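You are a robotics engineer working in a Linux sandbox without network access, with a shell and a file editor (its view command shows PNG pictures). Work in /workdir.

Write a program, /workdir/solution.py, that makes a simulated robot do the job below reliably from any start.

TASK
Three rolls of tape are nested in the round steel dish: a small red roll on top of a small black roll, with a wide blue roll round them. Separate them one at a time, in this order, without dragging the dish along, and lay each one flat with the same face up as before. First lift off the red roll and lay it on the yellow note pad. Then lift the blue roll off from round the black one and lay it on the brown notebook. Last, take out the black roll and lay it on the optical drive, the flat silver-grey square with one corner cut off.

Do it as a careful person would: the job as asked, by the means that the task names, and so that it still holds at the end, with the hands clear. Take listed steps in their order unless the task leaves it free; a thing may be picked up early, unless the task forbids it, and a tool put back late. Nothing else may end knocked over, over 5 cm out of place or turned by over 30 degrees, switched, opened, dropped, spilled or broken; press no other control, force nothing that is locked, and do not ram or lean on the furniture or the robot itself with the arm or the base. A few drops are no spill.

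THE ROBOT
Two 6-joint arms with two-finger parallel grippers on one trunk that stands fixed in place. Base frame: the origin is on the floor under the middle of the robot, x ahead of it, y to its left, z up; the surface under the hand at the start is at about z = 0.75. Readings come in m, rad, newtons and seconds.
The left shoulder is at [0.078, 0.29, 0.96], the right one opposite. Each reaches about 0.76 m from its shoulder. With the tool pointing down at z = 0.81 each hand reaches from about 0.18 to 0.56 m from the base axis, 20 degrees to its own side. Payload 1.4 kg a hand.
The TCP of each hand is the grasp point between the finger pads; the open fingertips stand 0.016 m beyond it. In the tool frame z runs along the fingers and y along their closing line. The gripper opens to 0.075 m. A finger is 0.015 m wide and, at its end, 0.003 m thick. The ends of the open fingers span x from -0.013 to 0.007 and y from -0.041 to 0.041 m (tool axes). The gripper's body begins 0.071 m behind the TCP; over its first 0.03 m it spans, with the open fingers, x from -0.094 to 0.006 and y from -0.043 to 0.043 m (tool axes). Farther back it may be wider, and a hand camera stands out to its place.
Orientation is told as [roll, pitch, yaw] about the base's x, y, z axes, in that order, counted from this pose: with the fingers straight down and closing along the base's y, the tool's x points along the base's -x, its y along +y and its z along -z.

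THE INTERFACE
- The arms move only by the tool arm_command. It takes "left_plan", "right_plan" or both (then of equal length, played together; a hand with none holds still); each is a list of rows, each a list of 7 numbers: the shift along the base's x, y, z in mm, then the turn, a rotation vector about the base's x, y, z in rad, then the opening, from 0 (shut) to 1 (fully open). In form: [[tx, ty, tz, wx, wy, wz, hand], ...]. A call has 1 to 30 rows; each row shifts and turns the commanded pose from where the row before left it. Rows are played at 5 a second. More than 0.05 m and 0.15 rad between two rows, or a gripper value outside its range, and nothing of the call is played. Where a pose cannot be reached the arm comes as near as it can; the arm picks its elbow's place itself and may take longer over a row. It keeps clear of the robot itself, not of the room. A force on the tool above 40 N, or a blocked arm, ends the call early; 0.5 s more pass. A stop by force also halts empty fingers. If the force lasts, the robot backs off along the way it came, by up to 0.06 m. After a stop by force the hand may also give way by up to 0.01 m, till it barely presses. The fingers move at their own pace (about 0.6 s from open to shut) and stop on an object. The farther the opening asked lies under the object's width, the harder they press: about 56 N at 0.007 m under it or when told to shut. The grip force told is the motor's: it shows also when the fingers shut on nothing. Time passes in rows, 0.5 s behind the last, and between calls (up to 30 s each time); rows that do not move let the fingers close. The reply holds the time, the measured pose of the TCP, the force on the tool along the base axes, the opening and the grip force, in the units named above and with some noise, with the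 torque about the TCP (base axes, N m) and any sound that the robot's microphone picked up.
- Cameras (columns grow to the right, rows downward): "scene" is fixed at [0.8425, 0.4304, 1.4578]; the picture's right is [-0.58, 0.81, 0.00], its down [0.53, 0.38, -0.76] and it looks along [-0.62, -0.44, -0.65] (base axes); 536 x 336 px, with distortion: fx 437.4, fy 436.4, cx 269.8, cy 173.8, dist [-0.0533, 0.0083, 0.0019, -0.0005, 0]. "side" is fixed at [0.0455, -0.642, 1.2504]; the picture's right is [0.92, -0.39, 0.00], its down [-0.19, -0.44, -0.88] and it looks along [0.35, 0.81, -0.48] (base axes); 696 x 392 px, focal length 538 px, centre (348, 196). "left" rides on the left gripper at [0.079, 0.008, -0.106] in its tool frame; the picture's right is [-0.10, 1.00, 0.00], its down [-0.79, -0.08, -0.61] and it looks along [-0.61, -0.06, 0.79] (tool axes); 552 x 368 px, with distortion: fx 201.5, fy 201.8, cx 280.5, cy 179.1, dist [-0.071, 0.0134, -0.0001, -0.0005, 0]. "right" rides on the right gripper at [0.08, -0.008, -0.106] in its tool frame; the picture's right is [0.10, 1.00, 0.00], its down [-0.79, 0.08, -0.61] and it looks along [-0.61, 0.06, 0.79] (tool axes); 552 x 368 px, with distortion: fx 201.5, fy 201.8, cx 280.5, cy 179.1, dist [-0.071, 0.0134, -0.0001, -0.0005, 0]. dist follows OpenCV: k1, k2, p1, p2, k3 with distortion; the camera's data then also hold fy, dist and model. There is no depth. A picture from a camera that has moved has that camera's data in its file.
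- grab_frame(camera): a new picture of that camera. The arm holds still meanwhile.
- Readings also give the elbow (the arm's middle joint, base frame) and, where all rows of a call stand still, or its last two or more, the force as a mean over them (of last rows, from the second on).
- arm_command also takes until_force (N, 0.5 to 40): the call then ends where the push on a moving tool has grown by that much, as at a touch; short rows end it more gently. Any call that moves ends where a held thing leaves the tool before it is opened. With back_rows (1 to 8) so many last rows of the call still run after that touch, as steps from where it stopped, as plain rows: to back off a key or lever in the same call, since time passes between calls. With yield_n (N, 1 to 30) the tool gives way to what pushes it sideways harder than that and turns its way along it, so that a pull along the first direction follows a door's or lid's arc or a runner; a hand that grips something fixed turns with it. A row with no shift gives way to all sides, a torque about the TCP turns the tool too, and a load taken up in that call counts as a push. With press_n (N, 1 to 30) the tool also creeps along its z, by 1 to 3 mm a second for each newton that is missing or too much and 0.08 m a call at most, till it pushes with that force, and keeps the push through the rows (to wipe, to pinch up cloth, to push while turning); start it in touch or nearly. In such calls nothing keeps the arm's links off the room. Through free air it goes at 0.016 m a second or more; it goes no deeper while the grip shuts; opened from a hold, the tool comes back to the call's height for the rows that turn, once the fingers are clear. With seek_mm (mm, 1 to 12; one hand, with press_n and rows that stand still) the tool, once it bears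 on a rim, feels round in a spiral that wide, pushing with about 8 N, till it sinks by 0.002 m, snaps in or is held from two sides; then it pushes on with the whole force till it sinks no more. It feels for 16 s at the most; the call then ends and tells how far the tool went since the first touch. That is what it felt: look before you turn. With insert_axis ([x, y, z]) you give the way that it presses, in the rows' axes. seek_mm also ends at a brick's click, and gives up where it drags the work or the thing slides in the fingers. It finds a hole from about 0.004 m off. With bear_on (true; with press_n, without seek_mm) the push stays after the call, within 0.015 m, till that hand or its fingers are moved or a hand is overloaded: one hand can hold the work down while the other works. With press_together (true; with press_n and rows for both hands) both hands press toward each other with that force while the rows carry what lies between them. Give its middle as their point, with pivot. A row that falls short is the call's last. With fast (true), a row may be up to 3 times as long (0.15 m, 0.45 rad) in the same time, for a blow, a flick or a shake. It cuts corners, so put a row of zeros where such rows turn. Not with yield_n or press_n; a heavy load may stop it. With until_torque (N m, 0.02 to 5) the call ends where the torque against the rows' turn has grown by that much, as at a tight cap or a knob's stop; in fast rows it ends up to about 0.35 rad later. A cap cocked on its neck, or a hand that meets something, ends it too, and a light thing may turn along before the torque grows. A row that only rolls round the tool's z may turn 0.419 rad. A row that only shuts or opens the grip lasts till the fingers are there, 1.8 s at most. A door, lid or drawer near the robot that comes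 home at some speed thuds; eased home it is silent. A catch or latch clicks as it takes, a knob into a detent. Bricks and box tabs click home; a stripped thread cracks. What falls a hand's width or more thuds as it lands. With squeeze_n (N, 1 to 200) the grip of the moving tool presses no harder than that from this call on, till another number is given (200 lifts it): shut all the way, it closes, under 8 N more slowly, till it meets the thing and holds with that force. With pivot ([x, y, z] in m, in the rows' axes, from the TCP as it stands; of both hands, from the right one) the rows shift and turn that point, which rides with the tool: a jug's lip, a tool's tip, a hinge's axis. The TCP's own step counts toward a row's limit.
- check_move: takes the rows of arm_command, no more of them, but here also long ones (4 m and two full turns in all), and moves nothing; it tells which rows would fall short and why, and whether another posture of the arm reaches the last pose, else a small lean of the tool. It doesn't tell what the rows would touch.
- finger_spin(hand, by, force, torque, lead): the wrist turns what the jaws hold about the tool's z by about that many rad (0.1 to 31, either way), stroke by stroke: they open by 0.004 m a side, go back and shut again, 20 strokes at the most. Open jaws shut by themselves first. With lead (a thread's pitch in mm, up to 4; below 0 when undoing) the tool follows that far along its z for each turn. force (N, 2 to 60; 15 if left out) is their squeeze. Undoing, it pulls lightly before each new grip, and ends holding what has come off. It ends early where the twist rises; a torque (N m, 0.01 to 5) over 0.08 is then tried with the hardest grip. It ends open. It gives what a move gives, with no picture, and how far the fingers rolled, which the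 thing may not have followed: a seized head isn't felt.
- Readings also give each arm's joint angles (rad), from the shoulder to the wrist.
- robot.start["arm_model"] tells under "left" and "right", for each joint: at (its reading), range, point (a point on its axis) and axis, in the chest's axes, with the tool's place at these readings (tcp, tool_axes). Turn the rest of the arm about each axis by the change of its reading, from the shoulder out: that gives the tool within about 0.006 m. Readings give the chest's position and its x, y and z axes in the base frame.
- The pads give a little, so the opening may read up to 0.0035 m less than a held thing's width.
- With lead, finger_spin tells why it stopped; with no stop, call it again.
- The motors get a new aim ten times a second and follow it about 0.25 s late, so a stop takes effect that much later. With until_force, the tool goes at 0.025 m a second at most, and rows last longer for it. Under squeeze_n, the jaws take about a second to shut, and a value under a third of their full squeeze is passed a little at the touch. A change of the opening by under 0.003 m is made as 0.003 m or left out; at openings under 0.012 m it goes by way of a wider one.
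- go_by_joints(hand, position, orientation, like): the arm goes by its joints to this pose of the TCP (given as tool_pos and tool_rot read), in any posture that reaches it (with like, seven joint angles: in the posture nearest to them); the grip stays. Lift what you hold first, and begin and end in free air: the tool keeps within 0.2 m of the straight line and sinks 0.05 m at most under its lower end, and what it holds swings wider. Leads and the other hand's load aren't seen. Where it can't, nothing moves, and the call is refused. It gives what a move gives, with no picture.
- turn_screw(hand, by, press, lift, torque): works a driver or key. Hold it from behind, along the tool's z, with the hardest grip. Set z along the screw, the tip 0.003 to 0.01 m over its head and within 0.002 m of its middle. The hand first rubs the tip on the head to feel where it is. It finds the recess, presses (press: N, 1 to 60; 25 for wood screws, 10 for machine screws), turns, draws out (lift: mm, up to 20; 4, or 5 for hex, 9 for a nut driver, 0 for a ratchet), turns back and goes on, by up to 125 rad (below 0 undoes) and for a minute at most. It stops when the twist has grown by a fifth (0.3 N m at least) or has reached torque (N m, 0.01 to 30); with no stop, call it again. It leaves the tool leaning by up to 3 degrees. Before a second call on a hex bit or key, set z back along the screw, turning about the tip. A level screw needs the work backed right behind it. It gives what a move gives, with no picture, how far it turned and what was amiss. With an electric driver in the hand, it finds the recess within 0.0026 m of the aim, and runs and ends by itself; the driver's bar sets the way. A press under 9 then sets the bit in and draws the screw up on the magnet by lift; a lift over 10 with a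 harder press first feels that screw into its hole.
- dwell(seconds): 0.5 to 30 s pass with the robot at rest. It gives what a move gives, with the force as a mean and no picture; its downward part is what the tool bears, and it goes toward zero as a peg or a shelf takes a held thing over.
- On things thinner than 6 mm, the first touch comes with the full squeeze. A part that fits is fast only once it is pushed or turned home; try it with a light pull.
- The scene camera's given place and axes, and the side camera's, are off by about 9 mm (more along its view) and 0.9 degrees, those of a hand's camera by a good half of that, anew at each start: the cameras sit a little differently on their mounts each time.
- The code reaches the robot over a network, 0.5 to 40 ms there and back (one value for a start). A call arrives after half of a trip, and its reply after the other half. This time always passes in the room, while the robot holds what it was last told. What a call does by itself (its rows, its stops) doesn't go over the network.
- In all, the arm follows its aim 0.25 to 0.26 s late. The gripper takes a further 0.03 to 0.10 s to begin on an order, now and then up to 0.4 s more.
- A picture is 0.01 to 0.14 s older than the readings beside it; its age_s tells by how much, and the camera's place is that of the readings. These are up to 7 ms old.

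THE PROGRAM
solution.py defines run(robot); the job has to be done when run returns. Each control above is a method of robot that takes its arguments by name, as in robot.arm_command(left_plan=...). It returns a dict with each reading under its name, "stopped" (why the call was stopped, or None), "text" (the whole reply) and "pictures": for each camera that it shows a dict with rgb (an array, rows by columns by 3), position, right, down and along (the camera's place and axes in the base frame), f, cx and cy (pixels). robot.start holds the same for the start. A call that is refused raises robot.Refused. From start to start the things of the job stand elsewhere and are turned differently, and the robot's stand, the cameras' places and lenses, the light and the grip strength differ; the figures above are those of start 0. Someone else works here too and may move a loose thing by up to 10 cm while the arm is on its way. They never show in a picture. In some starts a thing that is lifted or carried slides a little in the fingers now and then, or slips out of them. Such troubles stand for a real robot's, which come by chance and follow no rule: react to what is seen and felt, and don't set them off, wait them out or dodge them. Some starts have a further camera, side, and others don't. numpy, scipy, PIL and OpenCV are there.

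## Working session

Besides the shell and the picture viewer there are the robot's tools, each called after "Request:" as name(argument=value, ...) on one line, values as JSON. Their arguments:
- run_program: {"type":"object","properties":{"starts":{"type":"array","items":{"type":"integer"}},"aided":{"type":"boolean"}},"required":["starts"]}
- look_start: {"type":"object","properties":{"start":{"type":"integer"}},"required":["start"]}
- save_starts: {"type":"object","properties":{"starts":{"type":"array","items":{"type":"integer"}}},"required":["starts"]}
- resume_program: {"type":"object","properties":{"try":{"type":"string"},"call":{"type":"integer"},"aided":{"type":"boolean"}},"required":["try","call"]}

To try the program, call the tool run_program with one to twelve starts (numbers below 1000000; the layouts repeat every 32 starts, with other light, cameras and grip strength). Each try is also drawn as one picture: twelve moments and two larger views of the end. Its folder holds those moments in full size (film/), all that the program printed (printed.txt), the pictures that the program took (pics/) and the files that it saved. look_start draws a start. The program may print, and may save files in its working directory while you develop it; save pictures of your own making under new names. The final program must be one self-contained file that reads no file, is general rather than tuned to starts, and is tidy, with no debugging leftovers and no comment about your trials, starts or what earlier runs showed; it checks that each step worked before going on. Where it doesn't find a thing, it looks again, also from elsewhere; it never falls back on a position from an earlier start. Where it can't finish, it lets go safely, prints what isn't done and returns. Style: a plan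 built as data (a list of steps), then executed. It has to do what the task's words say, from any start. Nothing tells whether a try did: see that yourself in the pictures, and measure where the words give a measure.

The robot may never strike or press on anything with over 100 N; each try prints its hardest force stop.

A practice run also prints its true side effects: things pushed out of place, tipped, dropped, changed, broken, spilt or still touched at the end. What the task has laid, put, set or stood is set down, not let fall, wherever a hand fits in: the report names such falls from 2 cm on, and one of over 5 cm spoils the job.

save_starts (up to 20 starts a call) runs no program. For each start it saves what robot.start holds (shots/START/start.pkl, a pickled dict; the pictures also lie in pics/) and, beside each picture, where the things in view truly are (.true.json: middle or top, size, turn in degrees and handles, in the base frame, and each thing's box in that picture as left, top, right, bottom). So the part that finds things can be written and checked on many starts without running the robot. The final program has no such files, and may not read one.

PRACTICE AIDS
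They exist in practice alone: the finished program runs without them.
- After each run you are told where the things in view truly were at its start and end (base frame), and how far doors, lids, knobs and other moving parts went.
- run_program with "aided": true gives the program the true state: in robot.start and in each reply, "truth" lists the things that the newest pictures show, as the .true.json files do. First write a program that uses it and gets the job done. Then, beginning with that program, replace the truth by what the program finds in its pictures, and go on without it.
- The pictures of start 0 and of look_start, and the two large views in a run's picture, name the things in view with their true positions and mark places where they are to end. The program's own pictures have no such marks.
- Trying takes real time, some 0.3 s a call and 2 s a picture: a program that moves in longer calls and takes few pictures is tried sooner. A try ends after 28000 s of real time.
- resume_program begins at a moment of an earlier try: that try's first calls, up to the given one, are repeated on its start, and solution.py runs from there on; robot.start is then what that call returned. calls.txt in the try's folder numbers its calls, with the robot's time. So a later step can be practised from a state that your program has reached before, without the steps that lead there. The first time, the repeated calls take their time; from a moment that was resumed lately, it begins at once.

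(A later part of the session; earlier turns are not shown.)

Request:
run_program(starts=[2004,2037,2070,2103,2136,2169,2202,2235,2268,2301,2334,2367])

```text
start 2004: the program ran to its end; ended at 172 s after 138 calls; force stops 0; side effects: none; picture: runs/031_start2004/film.png
truly, at the start (base frame, m): insulating tape middle [0.4, -0.209, 0.792], turned -90.0 degrees; sticky notes middle [0.554, -0.4, 0.755], turned -140.0 degrees; masking tape middle [0.4, -0.209, 0.776], turned -90.0 degrees; brown notebook middle [0.557, -0.239, 0.753], turned 161.0 degrees; insulating tape middle [0.4, -0.209, 0.773], turned -90.0 degrees; optical drive middle [0.482, 0.002, 0.756], turned 150.0 degrees; steel parts dish middle [0.4, -0.209, 0.771], turned -90.0 degrees; brown notebook cover middle [0.556, -0.239, 0.758], turned to -0.0 degrees (shut 0.0, open 180.0)
truly, at the end (base frame, m): insulating tape middle [0.559, -0.4, 0.769], turned -117.0 degrees; sticky notes middle [0.554, -0.4, 0.755], turned -140.0 degrees; masking tape middle [0.558, -0.24, 0.771], turned -99.0 degrees; brown notebook middle [0.557, -0.239, 0.753], turned 161.0 degrees; insulating tape middle [0.484, 0.005, 0.772], turned -68.0 degrees; optical drive middle [0.482, 0.002, 0.756], turned 150.0 degrees
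truly, parts that move: brown notebook cover turns from 0 (shut) to 180 (open) degrees: -0 at the start, -0 to -0 on the way, -0 at the end; green notebook cover turns from 0 (shut) to 180 (open) degrees: -0 at the start, -0 to -0 on the way, -0 at the end

start 2037: the program ran to its end; ended at 185 s after 139 calls; force stops 0; side effects: none; picture: runs/031_start2037/film.png
truly, at the start (base frame, m): insulating tape middle [0.45, 0.182, 0.792], turned -90.0 degrees; sticky notes middle [0.444, -0.057, 0.755], turned -178.0 degrees; masking tape middle [0.45, 0.182, 0.776], turned -90.0 degrees; brown notebook middle [0.611, 0.241, 0.753], turned -173.0 degrees; insulating tape middle [0.45, 0.182, 0.773], turned -90.0 degrees; optical drive middle [0.455, 0.481, 0.756], turned 17.0 degrees; steel parts dish middle [0.45, 0.182, 0.771], turned -90.0 degrees; brown notebook cover middle [0.611, 0.241, 0.758], turned to -0.0 degrees (shut 0.0, open 180.0)
truly, at the end (base frame, m): insulating tape middle [0.45, -0.057, 0.769], turned -116.0 degrees; sticky notes middle [0.444, -0.057, 0.755], turned -178.0 degrees; masking tape middle [0.611, 0.241, 0.771], turned -80.0 degrees; brown notebook middle [0.611, 0.241, 0.753], turned -173.0 degrees; insulating tape middle [0.458, 0.482, 0.772], turned -49.0 degrees; optical drive middle [0.455, 0.481, 0.756], turned 17.0 degrees
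truly, parts that move: brown notebook cover turns from 0 (shut) to 180 (open) degrees: -0 at the start, -0 to -0 on the way, -0 at the end; green notebook cover turns from 0 (shut) to 180 (open) degrees: -0 at the start, -0 to -0 on the way, -0 at the end; memory clip on the battery side slides from 0 (shut) to 4 (open) mm: 0 at the start, 0 to 0 on the way, 0 at the end; laptop lid turns from 0 (shut) to 130 (open) degrees: -0 at the start, -0 to -0 on the way, -0 at the end; memory clip on the disk side slides from 0 (shut) to 4 (open) mm: 0 at the start, 0 to 0 on the way, 0 at the end; battery lock slider slides from 0 (shut) to 6 (open) mm: 0 at the start, 0 to 0 on the way, 0 at the end

start 2070: the program ran to its end; ended at 212 s after 151 calls; force stops 0; side effects: none; picture: runs/031_start2070/film.png
truly, at the start (base frame, m): insulating tape middle [0.4, 0.089, 0.792], turned -90.0 degrees; sticky notes middle [0.514, -0.183, 0.755], turned -155.0 degrees; masking tape middle [0.4, 0.089, 0.776], turned -90.0 degrees; brown notebook middle [0.576, -0.022, 0.753], turned -169.0 degrees; insulating tape middle [0.4, 0.089, 0.773], turned -90.0 degrees; optical drive middle [0.504, 0.272, 0.756], turned -136.0 degrees; steel parts dish middle [0.4, 0.089, 0.771], turned -90.0 degrees; brown notebook cover middle [0.576, -0.022, 0.758], turned to -0.0 degrees (shut 0.0, open 180.0)
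truly, at the end (base frame, m): insulating tape middle [0.516, -0.185, 0.769], turned -124.0 degrees; sticky notes middle [0.514, -0.183, 0.755], turned -155.0 degrees; masking tape middle [0.576, -0.023, 0.771], turned -121.0 degrees; brown notebook middle [0.576, -0.022, 0.753], turned -169.0 degrees; insulating tape middle [0.505, 0.275, 0.772], turned -60.0 degrees; optical drive middle [0.505, 0.272, 0.756], turned -136.0 degrees
truly, parts that move: brown notebook cover turns from 0 (shut) to 180 (open) degrees: -0 at the start, -0 to -0 on the way, -0 at the end; green notebook cover turns from 0 (shut) to 180 (open) degrees: -0 at the start, -0 to -0 on the way, -0 at the end; laptop lid turns from 0 (shut) to 130 (open) degrees: -0 at the start, -0 to -0 on the way, -0 at the end; battery lock slider slides from 0 (shut) to 6 (open) mm: 0 at the start, 0 to 0 on the way, 0 at the end; memory clip on the battery side slides from 0 (shut) to 4 (open) mm: 0 at the start, 0 to 0 on the way, 0 at the end

start 2103: the program ran to its end; ended at 167 s after 133 calls; force stops 0; side effects: none; picture: runs/031_start2103/film.png
truly, at the start (base frame, m): insulating tape middle [0.4, -0.271, 0.792], turned -90.0 degrees; sticky notes middle [0.504, -0.429, 0.755], turned 162.0 degrees; masking tape middle [0.4, -0.271, 0.776], turned -90.0 degrees; brown notebook middle [0.57, -0.271, 0.753], turned 0.0 degrees; insulating tape middle [0.4, -0.271, 0.773], turned -90.0 degrees; optical drive middle [0.508, -0.098, 0.756], turned 101.0 degrees; steel parts dish middle [0.4, -0.271, 0.771], turned -90.0 degrees; brown notebook cover middle [0.57, -0.271, 0.758], turned to -0.0 degrees (shut 0.0, open 180.0)
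truly, at the end (base frame, m): insulating tape middle [0.506, -0.43, 0.769], turned -112.0 degrees; sticky notes middle [0.504, -0.429, 0.755], turned 162.0 degrees; masking tape middle [0.568, -0.271, 0.771], turned -94.0 degrees; brown notebook middle [0.57, -0.271, 0.753], turned 0.0 degrees; insulating tape middle [0.508, -0.097, 0.772], turned -70.0 degrees; optical drive middle [0.508, -0.098, 0.756], turned 101.0 degrees; steel parts dish middle [0.4, -0.271, 0.771], turned -90.0 degrees
truly, parts that move: brown notebook cover turns from 0 (shut) to 180 (open) degrees: -0 at the start, -0 to -0 on the way, -0 at the end; green notebook cover turns from 0 (shut) to 180 (open) degrees: -0 at the start, -0 to -0 on the way, -0 at the end

start 2136: the program ran to its end; ended at 199 s after 142 calls; force stops 0; side effects: none; picture: runs/031_start2136/film.png
truly, at the start (base frame, m): insulating tape middle [0.35, -0.039, 0.792], turned -90.0 degrees; sticky notes middle [0.466, -0.338, 0.755], turned -54.0 degrees; masking tape middle [0.35, -0.039, 0.776], turned -90.0 degrees; brown notebook middle [0.55, 0.04, 0.753], turned -4.0 degrees; insulating tape middle [0.35, -0.039, 0.773], turned -90.0 degrees; optical drive middle [0.355, 0.242, 0.756], turned 12.0 degrees; steel parts dish middle [0.35, -0.039, 0.771], turned -90.0 degrees; brown notebook cover middle [0.551, 0.04, 0.758], turned to -0.0 degrees (shut 0.0, open 180.0)
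truly, at the end (base frame, m): insulating tape middle [0.467, -0.338, 0.769], turned -142.0 degrees; sticky notes middle [0.466, -0.338, 0.755], turned -54.0 degrees; masking tape middle [0.551, 0.039, 0.771], turned -23.0 degrees; brown notebook middle [0.55, 0.04, 0.753], turned -4.0 degrees; insulating tape middle [0.358, 0.241, 0.772], turned -59.0 degrees; optical drive middle [0.355, 0.242, 0.756], turned 12.0 degrees
truly, parts that move: brown notebook cover turns from 0 (shut) to 180 (open) degrees: -0 at the start, -0 to -0 on the way, -0 at the end; green notebook cover turns from 0 (shut) to 180 (open) degrees: -0 at the start, -0 to -0 on the way, -0 at the end

start 2169: the program ran to its end; ended at 171 s after 133 calls; force stops 0; side effects: none; picture: runs/031_start2169/film.png
truly, at the start (base frame, m): insulating tape middle [0.4, -0.23, 0.792], turned -90.0 degrees; sticky notes middle [0.5, -0.428, 0.755], turned 143.0 degrees; masking tape middle [0.4, -0.23, 0.776], turned -90.0 degrees; brown notebook middle [0.554, -0.236, 0.753], turned 166.0 degrees; insulating tape middle [0.4, -0.23, 0.773], turned -90.0 degrees; optical drive middle [0.479, 0.091, 0.756], turned -166.0 degrees; steel parts dish middle [0.4, -0.23, 0.771], turned -90.0 degrees; brown notebook cover middle [0.553, -0.236, 0.758], turned to -0.0 degrees (shut 0.0, open 180.0)
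truly, at the end (base frame, m): insulating tape middle [0.502, -0.429, 0.769], turned -118.0 degrees; sticky notes middle [0.5, -0.428, 0.755], turned 143.0 degrees; masking tape middle [0.553, -0.234, 0.771], turned -95.0 degrees; brown notebook middle [0.554, -0.236, 0.753], turned 166.0 degrees; insulating tape middle [0.48, 0.093, 0.772], turned -58.0 degrees; optical drive middle [0.479, 0.091, 0.756], turned -166.0 degrees
truly, parts that move: brown notebook cover turns from 0 (shut) to 180 (open) degrees: -0 at the start, -0 to -0 on the way, -0 at the end; green notebook cover turns from 0 (shut) to 180 (open) degrees: -0 at the start, -0 to -0 on the way, -0 at the end

start 2202: the program ran to its end; ended at 244 s after 161 calls; force stops 0; side effects: none; picture: runs/031_start2202/film.png
truly, at the start (base frame, m): insulating tape middle [0.4, -0.164, 0.792], turned -90.0 degrees; sticky notes middle [0.428, -0.346, 0.755], turned -36.0 degrees; masking tape middle [0.4, -0.164, 0.776], turned -90.0 degrees; brown notebook middle [0.568, -0.231, 0.753], turned 11.0 degrees; insulating tape middle [0.4, -0.164, 0.773], turned -90.0 degrees; optical drive middle [0.457, 0.17, 0.756], turned -92.0 degrees; steel parts dish middle [0.4, -0.164, 0.771], turned -90.0 degrees; brown notebook cover middle [0.568, -0.231, 0.758], turned to -0.0 degrees (shut 0.0, open 180.0)
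truly, at the end (base frame, m): insulating tape middle [0.43, -0.348, 0.769], turned -121.0 degrees; sticky notes middle [0.428, -0.346, 0.755], turned -36.0 degrees; masking tape middle [0.567, -0.233, 0.771], turned -103.0 degrees; brown notebook middle [0.568, -0.231, 0.753], turned 11.0 degrees; insulating tape middle [0.464, 0.17, 0.772], turned -54.0 degrees; optical drive middle [0.457, 0.17, 0.756], turned -92.0 degrees
truly, parts that move: brown notebook cover turns from 0 (shut) to 180 (open) degrees: -0 at the start, -0 to -0 on the way, -0 at the end; green notebook cover turns from 0 (shut) to 180 (open) degrees: -0 at the start, -0 to -0 on the way, -0 at the end; laptop lid turns from 0 (shut) to 130 (open) degrees: -0 at the start, -0 to -0 on the way, -0 at the end; memory clip on the battery side slides from 0 (shut) to 4 (open) mm: 0 at the start, 0 to 0 on the way, 0 at the end

start 2235: the program ran to its end; ended at 171 s after 136 calls; force stops 0; side effects: none; picture: runs/031_start2235/film.png
truly, at the start (base frame, m): insulating tape middle [0.35, -0.15, 0.792], turned -90.0 degrees; sticky notes middle [0.369, -0.291, 0.755], turned -26.0 degrees; masking tape middle [0.35, -0.15, 0.776], turned -90.0 degrees; brown notebook middle [0.539, -0.035, 0.753], turned -178.0 degrees; insulating tape middle [0.35, -0.15, 0.773], turned -90.0 degrees; optical drive middle [0.365, 0.038, 0.756], turned 1.0 degrees; steel parts dish middle [0.35, -0.15, 0.771], turned -90.0 degrees; brown notebook cover middle [0.538, -0.035, 0.758], turned to -0.0 degrees (shut 0.0, open 180.0); green notebook cover middle [0.689, -0.336, 0.757], turned to -0.0 degrees (shut 0.0, open 180.0); green notebook middle [0.689, -0.335, 0.753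], turned -94.0 degrees
truly, at the end (base frame, m): insulating tape middle [0.372, -0.291, 0.769], turned -116.0 degrees; sticky notes middle [0.369, -0.291, 0.755], turned -26.0 degrees; masking tape middle [0.54, -0.034, 0.771], turned -132.0 degrees; brown notebook middle [0.539, -0.035, 0.753], turned -178.0 degrees; insulating tape middle [0.364, 0.041, 0.772], turned -69.0 degrees; optical drive middle [0.365, 0.038, 0.756], turned 1.0 degrees
truly, parts that move: brown notebook cover turns from 0 (shut) to 180 (open) degrees: -0 at the start, -0 to -0 on the way, -0 at the end; green notebook cover turns from 0 (shut) to 180 (open) degrees: -0 at the start, -0 to -0 on the way, -0 at the end

start 2268: the program ran to its end; ended at 215 s after 151 calls; force stops 0; side effects: none; picture: runs/031_start2268/film.png
truly, at the start (base frame, m): insulating tape middle [0.4, -0.133, 0.792], turned -90.0 degrees; sticky notes middle [0.441, -0.389, 0.755], turned -73.0 degrees; masking tape middle [0.4, -0.133, 0.776], turned -90.0 degrees; brown notebook middle [0.599, -0.113, 0.753], turned 123.0 degrees; insulating tape middle [0.4, -0.133, 0.773], turned -90.0 degrees; optical drive middle [0.584, 0.123, 0.756], turned -97.0 degrees; steel parts dish middle [0.4, -0.133, 0.771], turned -90.0 degrees; brown notebook cover middle [0.599, -0.113, 0.758], turned to -0.0 degrees (shut 0.0, open 180.0)
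truly, at the end (base frame, m): insulating tape middle [0.443, -0.391, 0.769], turned -130.0 degrees; sticky notes middle [0.441, -0.389, 0.755], turned -73.0 degrees; masking tape middle [0.598, -0.113, 0.771], turned -112.0 degrees; brown notebook middle [0.599, -0.113, 0.753], turned 124.0 degrees; insulating tape middle [0.588, 0.122, 0.772], turned -57.0 degrees; optical drive middle [0.584, 0.123, 0.756], turned -97.0 degrees
truly, parts that move: brown notebook cover turns from 0 (shut) to 180 (open) degrees: -0 at the start, -0 to -0 on the way, -0 at the end; green notebook cover turns from 0 (shut) to 180 (open) degrees: -0 at the start, -0 to -0 on the way, -0 at the end; laptop lid turns from 0 (shut) to 130 (open) degrees: -0 at the start, -0 to -0 on the way, -0 at the end

start 2301: the program ran to its end; ended at 205 s after 140 calls; force stops 0; side effects: none; picture: runs/031_start2301/film.png
truly, at the start (base frame, m): insulating tape middle [0.45, 0.118, 0.792], turned -90.0 degrees; sticky notes middle [0.595, -0.108, 0.755], turned 94.0 degrees; masking tape middle [0.45, 0.118, 0.776], turned -90.0 degrees; brown notebook middle [0.634, 0.103, 0.753], turned 76.0 degrees; insulating tape middle [0.45, 0.118, 0.773], turned -90.0 degrees; optical drive middle [0.429, 0.384, 0.756], turned -152.0 degrees; steel parts dish middle [0.45, 0.118, 0.771], turned -90.0 degrees; brown notebook cover middle [0.634, 0.103, 0.758], turned to -0.0 degrees (shut 0.0, open 180.0)
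truly, at the end (base frame, m): insulating tape middle [0.599, -0.108, 0.769], turned -117.0 degrees; sticky notes middle [0.595, -0.108, 0.755], turned 94.0 degrees; masking tape middle [0.635, 0.103, 0.771], turned -71.0 degrees; brown notebook middle [0.634, 0.103, 0.753], turned 76.0 degrees; insulating tape middle [0.429, 0.384, 0.772], turned -54.0 degrees; optical drive middle [0.429, 0.384, 0.756], turned -152.0 degrees
truly, parts that move: brown notebook cover turns from 0 (shut) to 180 (open) degrees: -0 at the start, -0 to -0 on the way, -0 at the end; green notebook cover turns from 0 (shut) to 180 (open) degrees: -0 at the start, -0 to -0 on the way, -0 at the end; battery lock slider slides from 0 (shut) to 6 (open) mm: 0 at the start, 0 to 0 on the way, 0 at the end; laptop lid turns from 0 (shut) to 130 (open) degrees: -0 at the start, -0 to -0 on the way, -0 at the end

start 2334: the program ran to its end; ended at 188 s after 139 calls; force stops 0; side effects: none; picture: runs/031_start2334/film.png
truly, at the start (base frame, m): insulating tape middle [0.45, -0.175, 0.792], turned -90.0 degrees; sticky notes middle [0.475, -0.428, 0.755], turned -103.0 degrees; masking tape middle [0.45, -0.175, 0.776], turned -90.0 degrees; brown notebook middle [0.625, -0.144, 0.753], turned 110.0 degrees; insulating tape middle [0.45, -0.175, 0.773], turned -90.0 degrees; optical drive middle [0.503, 0.081, 0.756], turned -139.0 degrees; steel parts dish middle [0.45, -0.175, 0.771], turned -90.0 degrees; brown notebook cover middle [0.625, -0.144, 0.758], turned to -0.0 degrees (shut 0.0, open 180.0)
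truly, at the end (base frame, m): insulating tape middle [0.475, -0.429, 0.769], turned -122.0 degrees; sticky notes middle [0.475, -0.428, 0.755], turned -103.0 degrees; masking tape middle [0.625, -0.147, 0.771], turned -89.0 degrees; brown notebook middle [0.625, -0.144, 0.753], turned 110.0 degrees; insulating tape middle [0.507, 0.083, 0.772], turned -64.0 degrees; optical drive middle [0.503, 0.081, 0.756], turned -139.0 degrees
truly, parts that move: brown notebook cover turns from 0 (shut) to 180 (open) degrees: -0 at the start, -0 to -0 on the way, -0 at the end; green notebook cover turns from 0 (shut) to 180 (open) degrees: -0 at the start, -0 to -0 on the way, -0 at the end

start 2367: the program ran to its end; ended at 166 s after 131 calls; force stops 0; side effects: none; picture: runs/031_start2367/film.png
truly, at the start (base frame, m): insulating tape middle [0.35, -0.126, 0.792], turned -90.0 degrees; sticky notes middle [0.523, -0.264, 0.755], turned 102.0 degrees; masking tape middle [0.35, -0.126, 0.776], turned -90.0 degrees; brown notebook middle [0.527, -0.111, 0.753], turned 67.0 degrees; insulating tape middle [0.35, -0.126, 0.773], turned -90.0 degrees; optical drive middle [0.443, 0.067, 0.756], turned 84.0 degrees; steel parts dish middle [0.35, -0.126, 0.771], turned -90.0 degrees; brown notebook cover middle [0.527, -0.111, 0.758], turned to -0.0 degrees (shut 0.0, open 180.0); green notebook cover middle [0.689, -0.386, 0.757], turned to -0.0 degrees (shut 0.0, open 180.0); green notebook middle [0.689, -0.385, 0.753], turned -94.0 degrees
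truly, at the end (base frame, m): insulating tape middle [0.525, -0.263, 0.769], turned -116.0 degrees; sticky notes middle [0.523, -0.264, 0.755], turned 102.0 degrees; masking tape middle [0.528, -0.11, 0.771], turned -99.0 degrees; brown notebook middle [0.527, -0.111, 0.753], turned 67.0 degrees; insulating tape middle [0.446, 0.068, 0.772], turned -76.0 degrees; optical drive middle [0.443, 0.067, 0.756], turned 84.0 degrees
truly, parts that move: brown notebook cover turns from 0 (shut) to 180 (open) degrees: -0 at the start, -0 to -0 on the way, -0 at the end; green notebook cover turns from 0 (shut) to 180 (open) degrees: -0 at the start, -0 to -0 on the way, -0 at the end
```

Request:
run_program(starts=[32000,48001,64002,80003,96004,112005,128006,144007,160008,176009])

```text
start 32000: the program ran to its end; ended at 199 s after 143 calls; force stops 0; side effects: none; picture: runs/032_start32000/film.png
truly, at the start (base frame, m): insulating tape middle [0.35, 0.048, 0.792], turned -90.0 degrees; sticky notes middle [0.426, -0.228, 0.755], turned -162.0 degrees; masking tape middle [0.35, 0.048, 0.776], turned -90.0 degrees; brown notebook middle [0.524, 0.039, 0.753], turned 156.0 degrees; insulating tape middle [0.35, 0.048, 0.773], turned -90.0 degrees; optical drive middle [0.337, 0.294, 0.756], turned -157.0 degrees; steel parts dish middle [0.35, 0.048, 0.771], turned -90.0 degrees; brown notebook cover middle [0.524, 0.039, 0.758], turned to -0.0 degrees (shut 0.0, open 180.0); usb charger middle [0.704, -0.038, 0.764], turned 124.0 degrees
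truly, at the end (base frame, m): insulating tape middle [0.426, -0.227, 0.769], turned -128.0 degrees; sticky notes middle [0.426, -0.228, 0.755], turned -162.0 degrees; masking tape middle [0.523, 0.041, 0.771], turned -61.0 degrees; brown notebook middle [0.524, 0.039, 0.753], turned 156.0 degrees; insulating tape middle [0.341, 0.292, 0.772], turned -49.0 degrees; optical drive middle [0.337, 0.294, 0.756], turned -157.0 degrees
truly, parts that move: brown notebook cover turns from 0 (shut) to 180 (open) degrees: -0 at the start, -0 to -0 on the way, -0 at the end; green notebook cover turns from 0 (shut) to 180 (open) degrees: -0 at the start, -0 to -0 on the way, -0 at the end

start 48001: the program ran to its end; ended at 200 s after 137 calls; force stops 0; side effects: none; picture: runs/032_start48001/film.png
truly, at the start (base frame, m): insulating tape middle [0.389, 0.01, 0.792], turned -90.0 degrees; sticky notes middle [0.438, -0.195, 0.755], turned 165.0 degrees; masking tape middle [0.389, 0.01, 0.776], turned -90.0 degrees; brown notebook middle [0.559, 0.01, 0.753], turned 0.0 degrees; insulating tape middle [0.389, 0.01, 0.773], turned -90.0 degrees; optical drive middle [0.381, 0.254, 0.756], turned -80.0 degrees; steel parts dish middle [0.389, 0.01, 0.771], turned -90.0 degrees; brown notebook cover middle [0.559, 0.01, 0.758], turned to -0.0 degrees (shut 0.0, open 180.0)
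truly, at the end (base frame, m): insulating tape middle [0.439, -0.192, 0.769], turned -117.0 degrees; sticky notes middle [0.438, -0.195, 0.755], turned 165.0 degrees; masking tape middle [0.56, 0.008, 0.771], turned -79.0 degrees; brown notebook middle [0.559, 0.01, 0.753], turned 0.0 degrees; insulating tape middle [0.384, 0.252, 0.772], turned -54.0 degrees; optical drive middle [0.381, 0.254, 0.756], turned -80.0 degrees
truly, parts that move: brown notebook cover turns from 0 (shut) to 180 (open) degrees: -0 at the start, -0 to -0 on the way, -0 at the end; green notebook cover turns from 0 (shut) to 180 (open) degrees: -0 at the start, -0 to -0 on the way, -0 at the end; laptop lid turns from 0 (shut) to 130 (open) degrees: -0 at the start, -0 to -0 on the way, -0 at the end

start 64002: the program ran to its end; ended at 224 s after 152 calls; force stops 0; side effects: none; picture: runs/032_start64002/film.png
truly, at the start (base frame, m): insulating tape middle [0.4, -0.13, 0.792], turned -90.0 degrees; sticky notes middle [0.421, -0.301, 0.755], turned 36.0 degrees; masking tape middle [0.4, -0.13, 0.776], turned -90.0 degrees; brown notebook middle [0.6, -0.037, 0.753], turned 99.0 degrees; insulating tape middle [0.4, -0.13, 0.773], turned -90.0 degrees; optical drive middle [0.534, 0.122, 0.756], turned 105.0 degrees; steel parts dish middle [0.4, -0.13, 0.771], turned -90.0 degrees; brown notebook cover middle [0.6, -0.037, 0.758], turned to -0.0 degrees (shut 0.0, open 180.0)
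truly, at the end (base frame, m): insulating tape middle [0.426, -0.302, 0.769], turned -118.0 degrees; sticky notes middle [0.421, -0.301, 0.755], turned 36.0 degrees; masking tape middle [0.599, -0.04, 0.771], turned -114.0 degrees; brown notebook middle [0.6, -0.037, 0.753], turned 99.0 degrees; insulating tape middle [0.538, 0.122, 0.772], turned -65.0 degrees; optical drive middle [0.534, 0.122, 0.756], turned 105.0 degrees
truly, parts that move: brown notebook cover turns from 0 (shut) to 180 (open) degrees: -0 at the start, -0 to -0 on the way, -0 at the end; green notebook cover turns from 0 (shut) to 180 (open) degrees: -0 at the start, -0 to -0 on the way, -0 at the end; laptop lid turns from 0 (shut) to 130 (open) degrees: -0 at the start, -0 to -0 on the way, -0 at the end

start 80003: the program ran to its end; ended at 207 s after 141 calls; force stops 0; side effects: none; picture: runs/032_start80003/film.png
truly, at the start (base frame, m): insulating tape middle [0.35, 0.017, 0.792], turned -90.0 degrees; sticky notes middle [0.457, -0.177, 0.755], turned -47.0 degrees; masking tape middle [0.35, 0.017, 0.776], turned -90.0 degrees; brown notebook middle [0.543, 0.021, 0.753], turned -65.0 degrees; insulating tape middle [0.35, 0.017, 0.773], turned -90.0 degrees; optical drive middle [0.338, 0.213, 0.756], turned 103.0 degrees; steel parts dish middle [0.35, 0.017, 0.771], turned -90.0 degrees; brown notebook cover middle [0.543, 0.021, 0.758], turned to -0.0 degrees (shut 0.0, open 180.0)
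truly, at the end (base frame, m): insulating tape middle [0.457, -0.178, 0.769], turned -120.0 degrees; sticky notes middle [0.457, -0.177, 0.755], turned -47.0 degrees; masking tape middle [0.543, 0.019, 0.771], turned -73.0 degrees; brown notebook middle [0.543, 0.021, 0.753], turned -65.0 degrees; insulating tape middle [0.34, 0.214, 0.772], turned -62.0 degrees; optical drive middle [0.338, 0.213, 0.756], turned 103.0 degrees
truly, parts that move: brown notebook cover turns from 0 (shut) to 180 (open) degrees: -0 at the start, -0 to -0 on the way, -0 at the end; green notebook cover turns from 0 (shut) to 180 (open) degrees: -0 at the start, -0 to -0 on the way, -0 at the end; battery lock slider slides from 0 (shut) to 6 (open) mm: 0 at the start, 0 to 0 on the way, 0 at the end; laptop lid turns from 0 (shut) to 130 (open) degrees: -0 at the start, -0 to -0 on the way, -0 at the end

start 96004: the program ran to its end; ended at 167 s after 134 calls; force stops 0; side effects: none; picture: runs/032_start96004/film.png
truly, at the start (base frame, m): insulating tape middle [0.4, -0.12, 0.792], turned -90.0 degrees; sticky notes middle [0.458, -0.352, 0.755], turned -140.0 degrees; masking tape middle [0.4, -0.12, 0.776], turned -90.0 degrees; brown notebook middle [0.6, -0.098, 0.753], turned 38.0 degrees; insulating tape middle [0.4, -0.12, 0.773], turned -90.0 degrees; optical drive middle [0.393, 0.073, 0.756], turned -176.0 degrees; steel parts dish middle [0.4, -0.12, 0.771], turned -90.0 degrees; brown notebook cover middle [0.6, -0.098, 0.758], turned to -0.0 degrees (shut 0.0, open 180.0)
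truly, at the end (base frame, m): insulating tape middle [0.46, -0.353, 0.769], turned -125.0 degrees; sticky notes middle [0.458, -0.352, 0.755], turned -140.0 degrees; masking tape middle [0.595, -0.099, 0.771], turned -69.0 degrees; brown notebook middle [0.6, -0.098, 0.753], turned 38.0 degrees; insulating tape middle [0.395, 0.073, 0.772], turned -69.0 degrees; optical drive middle [0.393, 0.073, 0.756], turned -176.0 degrees
truly, parts that move: brown notebook cover turns from 0 (shut) to 180 (open) degrees: -0 at the start, -0 to -0 on the way, -0 at the end; green notebook cover turns from 0 (shut) to 180 (open) degrees: -0 at the start, -0 to -0 on the way, -0 at the end

start 112005: the program ran to its end; ended at 208 s after 147 calls; force stops 0; side effects: none; picture: runs/032_start112005/film.png
truly, at the start (base frame, m): insulating tape middle [0.35, -0.131, 0.792], turned -90.0 degrees; sticky notes middle [0.47, -0.397, 0.755], turned 6.0 degrees; masking tape middle [0.35, -0.131, 0.776], turned -90.0 degrees; brown notebook middle [0.537, -0.112, 0.753], turned 160.0 degrees; insulating tape middle [0.35, -0.131, 0.773], turned -90.0 degrees; optical drive middle [0.538, 0.1, 0.756], turned 50.0 degrees; steel parts dish middle [0.35, -0.131, 0.771], turned -90.0 degrees; brown notebook cover middle [0.537, -0.112, 0.758], turned to -0.0 degrees (shut 0.0, open 180.0)
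truly, at the end (base frame, m): insulating tape middle [0.472, -0.398, 0.769], turned -134.0 degrees; sticky notes middle [0.47, -0.397, 0.755], turned 6.0 degrees; masking tape middle [0.537, -0.11, 0.771], turned -103.0 degrees; brown notebook middle [0.537, -0.112, 0.753], turned 160.0 degrees; insulating tape middle [0.539, 0.101, 0.772], turned -57.0 degrees; optical drive middle [0.538, 0.1, 0.756], turned 50.0 degrees
truly, parts that move: brown notebook cover turns from 0 (shut) to 180 (open) degrees: -0 at the start, -0 to -0 on the way, -0 at the end; green notebook cover turns from 0 (shut) to 180 (open) degrees: -0 at the start, -0 to -0 on the way, -0 at the end

start 128006: the program ran to its end; ended at 168 s after 134 calls; force stops 0; side effects: none; picture: runs/032_start128006/film.png
truly, at the start (base frame, m): insulating tape middle [0.35, -0.116, 0.792], turned -90.0 degrees; sticky notes middle [0.448, -0.308, 0.755], turned 142.0 degrees; masking tape middle [0.35, -0.116, 0.776], turned -90.0 degrees; brown notebook middle [0.507, -0.096, 0.753], turned 172.0 degrees; insulating tape middle [0.35, -0.116, 0.773], turned -90.0 degrees; optical drive middle [0.314, 0.107, 0.756], turned -2.0 degrees; steel parts dish middle [0.35, -0.116, 0.771], turned -90.0 degrees; brown notebook cover middle [0.506, -0.096, 0.758], turned to -0.0 degrees (shut 0.0, open 180.0); green notebook cover middle [0.689, -0.286, 0.757], turned to -0.0 degrees (shut 0.0, open 180.0); green notebook middle [0.689, -0.285, 0.753], turned -94.0 degrees
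truly, at the end (base frame, m): insulating tape middle [0.452, -0.308, 0.769], turned -124.0 degrees; sticky notes middle [0.448, -0.308, 0.755], turned 142.0 degrees; masking tape middle [0.508, -0.098, 0.771], turned -103.0 degrees; brown notebook middle [0.507, -0.096, 0.753], turned 172.0 degrees; insulating tape middle [0.319, 0.109, 0.772], turned -64.0 degrees; optical drive middle [0.314, 0.107, 0.756], turned -2.0 degrees
truly, parts that move: brown notebook cover turns from 0 (shut) to 180 (open) degrees: -0 at the start, -0 to -0 on the way, -0 at the end; green notebook cover turns from 0 (shut) to 180 (open) degrees: -0 at the start, -0 to -0 on the way, -0 at the end

start 144007: the program ran to its end; ended at 442 s after 316 calls; force stops 0; side effects: none; picture: runs/032_start144007/film.png
truly, at the start (base frame, m): insulating tape middle [0.4, -0.146, 0.792], turned -90.0 degrees; sticky notes middle [0.486, -0.329, 0.755], turned 133.0 degrees; masking tape middle [0.4, -0.146, 0.776], turned -90.0 degrees; brown notebook middle [0.544, -0.151, 0.753], turned -4.0 degrees; insulating tape middle [0.4, -0.146, 0.773], turned -90.0 degrees; optical drive middle [0.589, 0.062, 0.756], turned 100.0 degrees; steel parts dish middle [0.4, -0.146, 0.771], turned -90.0 degrees; brown notebook cover middle [0.544, -0.151, 0.758], turned to -0.0 degrees (shut 0.0, open 180.0)
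truly, at the end (base frame, m): insulating tape middle [0.488, -0.33, 0.769], turned -117.0 degrees; sticky notes middle [0.486, -0.329, 0.755], turned 133.0 degrees; masking tape middle [0.546, -0.155, 0.771], turned -97.0 degrees; brown notebook middle [0.544, -0.151, 0.753], turned -4.0 degrees; insulating tape middle [0.59, 0.061, 0.772], turned -67.0 degrees; optical drive middle [0.589, 0.062, 0.756], turned 100.0 degrees
truly, parts that move: brown notebook cover turns from 0 (shut) to 180 (open) degrees: -0 at the start, -0 to -0 on the way, -0 at the end; green notebook cover turns from 0 (shut) to 180 (open) degrees: -0 at the start, -0 to -0 on the way, -0 at the end; laptop lid turns from 0 (shut) to 130 (open) degrees: -0 at the start, -0 to -0 on the way, -0 at the end
Setback in 'lay the black roll on the optical drive': the optical drive is not where it was
Setback in 'lay the black roll on the optical drive': the optical drive is not where it was
Setback in 'lay the black roll on the optical drive': the optical drive is not where it was

start 160008: the program ran to its end; ended at 221 s after 149 calls; force stops 0; side effects: none; picture: runs/032_start160008/film.png
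truly, at the start (base frame, m): insulating tape middle [0.47, -0.04, 0.792], turned -90.0 degrees; sticky notes middle [0.407, -0.195, 0.755], turned 91.0 degrees; masking tape middle [0.47, -0.04, 0.776], turned -90.0 degrees; brown notebook middle [0.64, -0.04, 0.753], turned 0.0 degrees; insulating tape middle [0.47, -0.04, 0.773], turned -90.0 degrees; optical drive middle [0.481, 0.262, 0.756], turned -154.0 degrees; steel parts dish middle [0.47, -0.04, 0.771], turned -90.0 degrees; brown notebook cover middle [0.64, -0.04, 0.758], turned to -0.0 degrees (shut 0.0, open 180.0)
truly, at the end (base frame, m): insulating tape middle [0.407, -0.197, 0.769], turned -106.0 degrees; sticky notes middle [0.407, -0.195, 0.755], turned 91.0 degrees; masking tape middle [0.647, -0.046, 0.771], turned -110.0 degrees; brown notebook middle [0.64, -0.04, 0.753], turned 0.0 degrees; insulating tape middle [0.486, 0.261, 0.772], turned -51.0 degrees; optical drive middle [0.481, 0.262, 0.756], turned -154.0 degrees
truly, parts that move: brown notebook cover turns from 0 (shut) to 180 (open) degrees: -0 at the start, -0 to -0 on the way, -0 at the end; green notebook cover turns from 0 (shut) to 180 (open) degrees: -0 at the start, -0 to -0 on the way, -0 at the end; battery lock slider slides from 0 (shut) to 6 (open) mm: 0 at the start, 0 to 0 on the way, 0 at the end; laptop lid turns from 0 (shut) to 130 (open) degrees: -0 at the start, -0 to -0 on the way, -0 at the end

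start 176009: the program ran to its end; ended at 218 s after 154 calls; force stops 0; side effects: none; picture: runs/032_start176009/film.png
truly, at the start (base frame, m): insulating tape middle [0.45, -0.054, 0.792], turned -90.0 degrees; sticky notes middle [0.516, -0.244, 0.755], turned -99.0 degrees; masking tape middle [0.45, -0.054, 0.776], turned -90.0 degrees; brown notebook middle [0.642, -0.169, 0.753], turned 16.0 degrees; insulating tape middle [0.45, -0.054, 0.773], turned -90.0 degrees; optical drive middle [0.474, 0.16, 0.756], turned 20.0 degrees; steel parts dish middle [0.45, -0.054, 0.771], turned -90.0 degrees; brown notebook cover middle [0.642, -0.169, 0.758], turned to -0.0 degrees (shut 0.0, open 180.0)
truly, at the end (base frame, m): insulating tape middle [0.521, -0.246, 0.769], turned -116.0 degrees; sticky notes middle [0.516, -0.244, 0.755], turned -99.0 degrees; masking tape middle [0.63, -0.173, 0.771], turned -140.0 degrees; brown notebook middle [0.642, -0.169, 0.753], turned 16.0 degrees; insulating tape middle [0.474, 0.159, 0.772], turned -65.0 degrees; optical drive middle [0.474, 0.16, 0.756], turned 20.0 degrees
truly, parts that move: brown notebook cover turns from 0 (shut) to 180 (open) degrees: -0 at the start, -0 to -0 on the way, -0 at the end; green notebook cover turns from 0 (shut) to 180 (open) degrees: -0 at the start, -0 to -0 on the way, -0 at the end
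```

Request:
run_program(starts=[192010,208011,224012,240013,256014,272015,288016,304017,320018,336019])

```text
start 192010: the program ran to its end; ended at 210 s after 145 calls; force stops 0; side effects: none; picture: runs/033_start192010/film.png
truly, at the start (base frame, m): insulating tape middle [0.4, -0.004, 0.792], turned -90.0 degrees; sticky notes middle [0.515, -0.274, 0.755], turned 53.0 degrees; masking tape middle [0.4, -0.004, 0.776], turned -90.0 degrees; brown notebook middle [0.587, -0.045, 0.753], turned 91.0 degrees; insulating tape middle [0.4, -0.004, 0.773], turned -90.0 degrees; optical drive middle [0.381, 0.232, 0.756], turned -141.0 degrees; steel parts dish middle [0.4, -0.004, 0.771], turned -90.0 degrees; brown notebook cover middle [0.587, -0.045, 0.758], turned to -0.0 degrees (shut 0.0, open 180.0); usb charger middle [0.754, -0.088, 0.764], turned 124.0 degrees
truly, at the end (base frame, m): insulating tape middle [0.517, -0.273, 0.769], turned -129.0 degrees; sticky notes middle [0.515, -0.274, 0.755], turned 53.0 degrees; masking tape middle [0.588, -0.046, 0.771], turned -102.0 degrees; brown notebook middle [0.587, -0.045, 0.753], turned 91.0 degrees; insulating tape middle [0.382, 0.231, 0.772], turned -57.0 degrees; optical drive middle [0.381, 0.232, 0.756], turned -141.0 degrees
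truly, parts that move: brown notebook cover turns from 0 (shut) to 180 (open) degrees: -0 at the start, -0 to -0 on the way, -0 at the end; green notebook cover turns from 0 (shut) to 180 (open) degrees: -0 at the start, -0 to -0 on the way, -0 at the end

start 208011: the program ran to its end; ended at 233 s after 161 calls; force stops 0; side effects: none; picture: runs/033_start208011/film.png
truly, at the start (base frame, m): insulating tape middle [0.4, -0.04, 0.792], turned -90.0 degrees; sticky notes middle [0.398, -0.305, 0.755], turned 18.0 degrees; masking tape middle [0.4, -0.04, 0.776], turned -90.0 degrees; brown notebook middle [0.585, -0.011, 0.753], turned 125.0 degrees; insulating tape middle [0.4, -0.04, 0.773], turned -90.0 degrees; optical drive middle [0.384, 0.239, 0.756], turned -79.0 degrees; steel parts dish middle [0.4, -0.04, 0.771], turned -90.0 degrees; brown notebook cover middle [0.585, -0.011, 0.758], turned to -0.0 degrees (shut 0.0, open 180.0)
truly, at the end (base frame, m): insulating tape middle [0.398, -0.306, 0.769], turned -129.0 degrees; sticky notes middle [0.398, -0.305, 0.755], turned 18.0 degrees; masking tape middle [0.588, -0.01, 0.771], turned -63.0 degrees; brown notebook middle [0.585, -0.011, 0.753], turned 125.0 degrees; insulating tape middle [0.388, 0.24, 0.772], turned -55.0 degrees; optical drive middle [0.384, 0.239, 0.756], turned -79.0 degrees
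truly, parts that move: brown notebook cover turns from 0 (shut) to 180 (open) degrees: -0 at the start, -0 to -0 on the way, -0 at the end; green notebook cover turns from 0 (shut) to 180 (open) degrees: -0 at the start, -0 to -0 on the way, -0 at the end; battery lock slider slides from 0 (shut) to 6 (open) mm: 0 at the start, 0 to 0 on the way, 0 at the end; laptop lid turns from 0 (shut) to 130 (open) degrees: -0 at the start, -0 to -0 on the way, -0 at the end

start 224012: the program ran to its end; ended at 226 s after 149 calls; force stops 0; side effects: none; picture: runs/033_start224012/film.png
truly, at the start (base frame, m): insulating tape middle [0.511, -0.09, 0.792], turned -90.0 degrees; sticky notes middle [0.483, -0.318, 0.755], turned 80.0 degrees; masking tape middle [0.511, -0.09, 0.776], turned -90.0 degrees; brown notebook middle [0.681, -0.09, 0.753], turned 0.0 degrees; insulating tape middle [0.511, -0.09, 0.773], turned -90.0 degrees; optical drive middle [0.643, 0.116, 0.756], turned 36.0 degrees; steel parts dish middle [0.511, -0.09, 0.771], turned -90.0 degrees; brown notebook cover middle [0.681, -0.09, 0.758], turned to -0.0 degrees (shut 0.0, open 180.0)
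truly, at the end (base frame, m): insulating tape middle [0.484, -0.32, 0.769], turned -118.0 degrees; sticky notes middle [0.483, -0.318, 0.755], turned 80.0 degrees; masking tape middle [0.681, -0.09, 0.771], turned -83.0 degrees; brown notebook middle [0.681, -0.09, 0.753], turned 0.0 degrees; insulating tape middle [0.644, 0.116, 0.772], turned -64.0 degrees; optical drive middle [0.643, 0.116, 0.756], turned 36.0 degrees
truly, parts that move: brown notebook cover turns from 0 (shut) to 180 (open) degrees: -0 at the start, -0 to -0 on the way, -0 at the end; green notebook cover turns from 0 (shut) to 180 (open) degrees: -0 at the start, -0 to -0 on the way, -0 at the end

start 240013: the program ran to its end; ended at 212 s after 141 calls; force stops 0; side effects: none; picture: runs/033_start240013/film.png
truly, at the start (base frame, m): insulating tape middle [0.45, -0.144, 0.792], turned -90.0 degrees; sticky notes middle [0.447, -0.376, 0.755], turned -123.0 degrees; masking tape middle [0.45, -0.144, 0.776], turned -90.0 degrees; brown notebook middle [0.649, -0.126, 0.753], turned -128.0 degrees; insulating tape middle [0.45, -0.144, 0.773], turned -90.0 degrees; optical drive middle [0.553, 0.148, 0.756], turned -63.0 degrees; steel parts dish middle [0.45, -0.144, 0.771], turned -90.0 degrees; brown notebook cover middle [0.649, -0.127, 0.758], turned to -0.0 degrees (shut 0.0, open 180.0)
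truly, at the end (base frame, m): insulating tape middle [0.449, -0.377, 0.769], turned -123.0 degrees; sticky notes middle [0.447, -0.376, 0.755], turned -123.0 degrees; masking tape middle [0.651, -0.124, 0.771], turned -86.0 degrees; brown notebook middle [0.649, -0.126, 0.753], turned -128.0 degrees; insulating tape middle [0.556, 0.149, 0.772], turned -60.0 degrees; optical drive middle [0.553, 0.148, 0.756], turned -63.0 degrees
truly, parts that move: brown notebook cover turns from 0 (shut) to 180 (open) degrees: -0 at the start, -0 to -0 on the way, -0 at the end; green notebook cover turns from 0 (shut) to 180 (open) degrees: -0 at the start, -0 to -0 on the way, -0 at the end

start 256014: the program ran to its end; ended at 213 s after 149 calls; force stops 0; side effects: none; picture: runs/033_start256014/film.png
truly, at the start (base frame, m): insulating tape middle [0.4, -0.082, 0.792], turned -90.0 degrees; sticky notes middle [0.45, -0.226, 0.755], turned -49.0 degrees; masking tape middle [0.4, -0.082, 0.776], turned -90.0 degrees; brown notebook middle [0.595, -0.112, 0.753], turned 89.0 degrees; insulating tape middle [0.4, -0.082, 0.773], turned -90.0 degrees; optical drive middle [0.561, 0.086, 0.756], turned -4.0 degrees; steel parts dish middle [0.4, -0.082, 0.771], turned -90.0 degrees; brown notebook cover middle [0.595, -0.112, 0.758], turned to -0.0 degrees (shut 0.0, open 180.0)
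truly, at the end (base frame, m): insulating tape middle [0.45, -0.225, 0.769], turned -113.0 degrees; sticky notes middle [0.45, -0.226, 0.755], turned -49.0 degrees; masking tape middle [0.582, -0.117, 0.771], turned -64.0 degrees; brown notebook middle [0.595, -0.112, 0.753], turned 89.0 degrees; insulating tape middle [0.564, 0.085, 0.772], turned -65.0 degrees; optical drive middle [0.561, 0.086, 0.756], turned -4.0 degrees
truly, parts that move: brown notebook cover turns from 0 (shut) to 180 (open) degrees: -0 at the start, -0 to -0 on the way, -0 at the end; green notebook cover turns from 0 (shut) to 180 (open) degrees: -0 at the start, -0 to -0 on the way, -0 at the end

start 272015: the program ran to its end; ended at 237 s after 171 calls; force stops 0; side effects: none; picture: runs/033_start272015/film.png
truly, at the start (base frame, m): insulating tape middle [0.4, -0.006, 0.792], turned -90.0 degrees; sticky notes middle [0.521, -0.221, 0.755], turned 97.0 degrees; masking tape middle [0.4, -0.006, 0.776], turned -90.0 degrees; brown notebook middle [0.581, -0.047, 0.753], turned -129.0 degrees; insulating tape middle [0.4, -0.006, 0.773], turned -90.0 degrees; optical drive middle [0.439, 0.218, 0.756], turned -95.0 degrees; steel parts dish middle [0.4, -0.006, 0.771], turned -90.0 degrees; brown notebook cover middle [0.581, -0.048, 0.758], turned to -0.0 degrees (shut 0.0, open 180.0)
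truly, at the end (base frame, m): insulating tape middle [0.522, -0.222, 0.769], turned -121.0 degrees; sticky notes middle [0.521, -0.221, 0.755], turned 97.0 degrees; masking tape middle [0.578, -0.051, 0.771], turned -117.0 degrees; brown notebook middle [0.581, -0.047, 0.753], turned -130.0 degrees; insulating tape middle [0.443, 0.217, 0.772], turned -56.0 degrees; optical drive middle [0.439, 0.218, 0.756], turned -95.0 degrees
truly, parts that move: brown notebook cover turns from 0 (shut) to 180 (open) degrees: -0 at the start, -0 to -0 on the way, -0 at the end; green notebook cover turns from 0 (shut) to 180 (open) degrees: -0 at the start, -0 to -0 on the way, -0 at the end; laptop lid turns from 0 (shut) to 130 (open) degrees: -0 at the start, -0 to -0 on the way, -0 at the end
Setback in 'lay the blue roll on the brown notebook': the right arm stopped: stopped in row 6 (right hand): the held thing left the tool; the commanded pose is now the measured one

start 288016: the program ran to its end; ended at 201 s after 144 calls; force stops 0; side effects: none; picture: runs/033_start288016/film.png
truly, at the start (base frame, m): insulating tape middle [0.393, 0.01, 0.792], turned -90.0 degrees; sticky notes middle [0.52, -0.265, 0.755], turned 160.0 degrees; masking tape middle [0.393, 0.01, 0.776], turned -90.0 degrees; brown notebook middle [0.533, 0.003, 0.753], turned 179.0 degrees; insulating tape middle [0.393, 0.01, 0.773], turned -90.0 degrees; optical drive middle [0.527, 0.268, 0.756], turned 133.0 degrees; steel parts dish middle [0.393, 0.01, 0.771], turned -90.0 degrees; brown notebook cover middle [0.533, 0.003, 0.758], turned to -0.0 degrees (shut 0.0, open 180.0); green notebook cover middle [0.689, -0.286, 0.757], turned to -0.0 degrees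 (shut 0.0, open 180.0); green notebook middle [0.689, -0.285, 0.753], turned -94.0 degrees; usb charger middle [0.704, -0.038, 0.764], turned 124.0 degrees; white usb plug middle [0.742, -0.013, 0.764], turned 124.0 degrees
truly, at the end (base frame, m): insulating tape middle [0.52, -0.266, 0.769], turned -129.0 degrees; sticky notes middle [0.52, -0.265, 0.755], turned 160.0 degrees; masking tape middle [0.534, 0.003, 0.771], turned -33.0 degrees; brown notebook middle [0.533, 0.003, 0.753], turned 179.0 degrees; insulating tape middle [0.529, 0.268, 0.772], turned -49.0 degrees; optical drive middle [0.527, 0.268, 0.756], turned 133.0 degrees
truly, parts that move: brown notebook cover turns from 0 (shut) to 180 (open) degrees: -0 at the start, -0 to -0 on the way, -0 at the end; green notebook cover turns from 0 (shut) to 180 (open) degrees: -0 at the start, -0 to -0 on the way, -0 at the end; laptop lid turns from 0 (shut) to 130 (open) degrees: -0 at the start, -0 to -0 on the way, -0 at the end; memory clip on the battery side slides from 0 (shut) to 4 (open) mm: 0 at the start, 0 to 0 on the way, 0 at the end

start 304017: the program ran to its end; ended at 181 s after 147 calls; force stops 0; side effects: none; picture: runs/033_start304017/film.png
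truly, at the start (base frame, m): insulating tape middle [0.4, -0.262, 0.792], turned -90.0 degrees; sticky notes middle [0.463, -0.517, 0.755], turned -99.0 degrees; masking tape middle [0.4, -0.262, 0.776], turned -90.0 degrees; brown notebook middle [0.548, -0.282, 0.753], turned 5.0 degrees; insulating tape middle [0.4, -0.262, 0.773], turned -90.0 degrees; optical drive middle [0.539, -0.093, 0.756], turned -9.0 degrees; steel parts dish middle [0.4, -0.262, 0.771], turned -90.0 degrees; brown notebook cover middle [0.548, -0.282, 0.758], turned to -0.0 degrees (shut 0.0, open 180.0)
truly, at the end (base frame, m): insulating tape middle [0.464, -0.516, 0.769], turned -125.0 degrees; sticky notes middle [0.463, -0.517, 0.755], turned -99.0 degrees; masking tape middle [0.547, -0.276, 0.771], turned -95.0 degrees; brown notebook middle [0.548, -0.282, 0.753], turned 5.0 degrees; insulating tape middle [0.539, -0.092, 0.772], turned -72.0 degrees; optical drive middle [0.539, -0.093, 0.756], turned -9.0 degrees
truly, parts that move: brown notebook cover turns from 0 (shut) to 180 (open) degrees: -0 at the start, -0 to -0 on the way, -0 at the end; green notebook cover turns from 0 (shut) to 180 (open) degrees: -0 at the start, -0 to -0 on the way, -0 at the end

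start 320018: the program ran to its end; ended at 201 s after 147 calls; force stops 0; side effects: none; picture: runs/033_start320018/film.png
truly, at the start (base frame, m): insulating tape middle [0.45, -0.163, 0.792], turned -90.0 degrees; sticky notes middle [0.535, -0.358, 0.755], turned 136.0 degrees; masking tape middle [0.45, -0.163, 0.776], turned -90.0 degrees; brown notebook middle [0.64, -0.058, 0.753], turned 113.0 degrees; insulating tape middle [0.45, -0.163, 0.773], turned -90.0 degrees; optical drive middle [0.452, 0.02, 0.756], turned -163.0 degrees; steel parts dish middle [0.45, -0.163, 0.771], turned -90.0 degrees; brown notebook cover middle [0.64, -0.058, 0.758], turned to -0.0 degrees (shut 0.0, open 180.0)
truly, at the end (base frame, m): insulating tape middle [0.541, -0.354, 0.769], turned -116.0 degrees; sticky notes middle [0.535, -0.358, 0.755], turned 136.0 degrees; masking tape middle [0.632, -0.061, 0.771], turned -58.0 degrees; brown notebook middle [0.64, -0.058, 0.753], turned 113.0 degrees; insulating tape middle [0.455, 0.02, 0.772], turned -70.0 degrees; optical drive middle [0.452, 0.02, 0.756], turned -163.0 degrees
truly, parts that move: brown notebook cover turns from 0 (shut) to 180 (open) degrees: -0 at the start, -0 to -0 on the way, -0 at the end; green notebook cover turns from 0 (shut) to 180 (open) degrees: -0 at the start, -0 to -0 on the way, -0 at the end

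start 336019: the program ran to its end; ended at 208 s after 147 calls; force stops 0; side effects: none; picture: runs/033_start336019/film.png
truly, at the start (base frame, m): insulating tape middle [0.35, -0.121, 0.792], turned -90.0 degrees; sticky notes middle [0.356, -0.43, 0.755], turned 92.0 degrees; masking tape middle [0.35, -0.121, 0.776], turned -90.0 degrees; brown notebook middle [0.55, -0.086, 0.753], turned -97.0 degrees; insulating tape middle [0.35, -0.121, 0.773], turned -90.0 degrees; optical drive middle [0.534, 0.134, 0.756], turned 72.0 degrees; steel parts dish middle [0.35, -0.121, 0.771], turned -90.0 degrees; brown notebook cover middle [0.55, -0.086, 0.758], turned to -0.0 degrees (shut 0.0, open 180.0); green notebook cover middle [0.689, -0.335, 0.757], turned to -0.0 degrees (shut 0.0, open 180.0); green notebook middle [0.689, -0.335, 0.753], turned -94.0 degrees
truly, at the end (base frame, m): insulating tape middle [0.355, -0.43, 0.769], turned -146.0 degrees; sticky notes middle [0.356, -0.43, 0.755], turned 92.0 degrees; masking tape middle [0.547, -0.085, 0.771], turned -85.0 degrees; brown notebook middle [0.55, -0.086, 0.753], turned -97.0 degrees; insulating tape middle [0.536, 0.134, 0.772], turned -54.0 degrees; optical drive middle [0.534, 0.134, 0.756], turned 72.0 degrees
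truly, parts that move: brown notebook cover turns from 0 (shut) to 180 (open) degrees: -0 at the start, -0 to -0 on the way, -0 at the end; green notebook cover turns from 0 (shut) to 180 (open) degrees: -0 at the start, -0 to -0 on the way, -0 at the end
```

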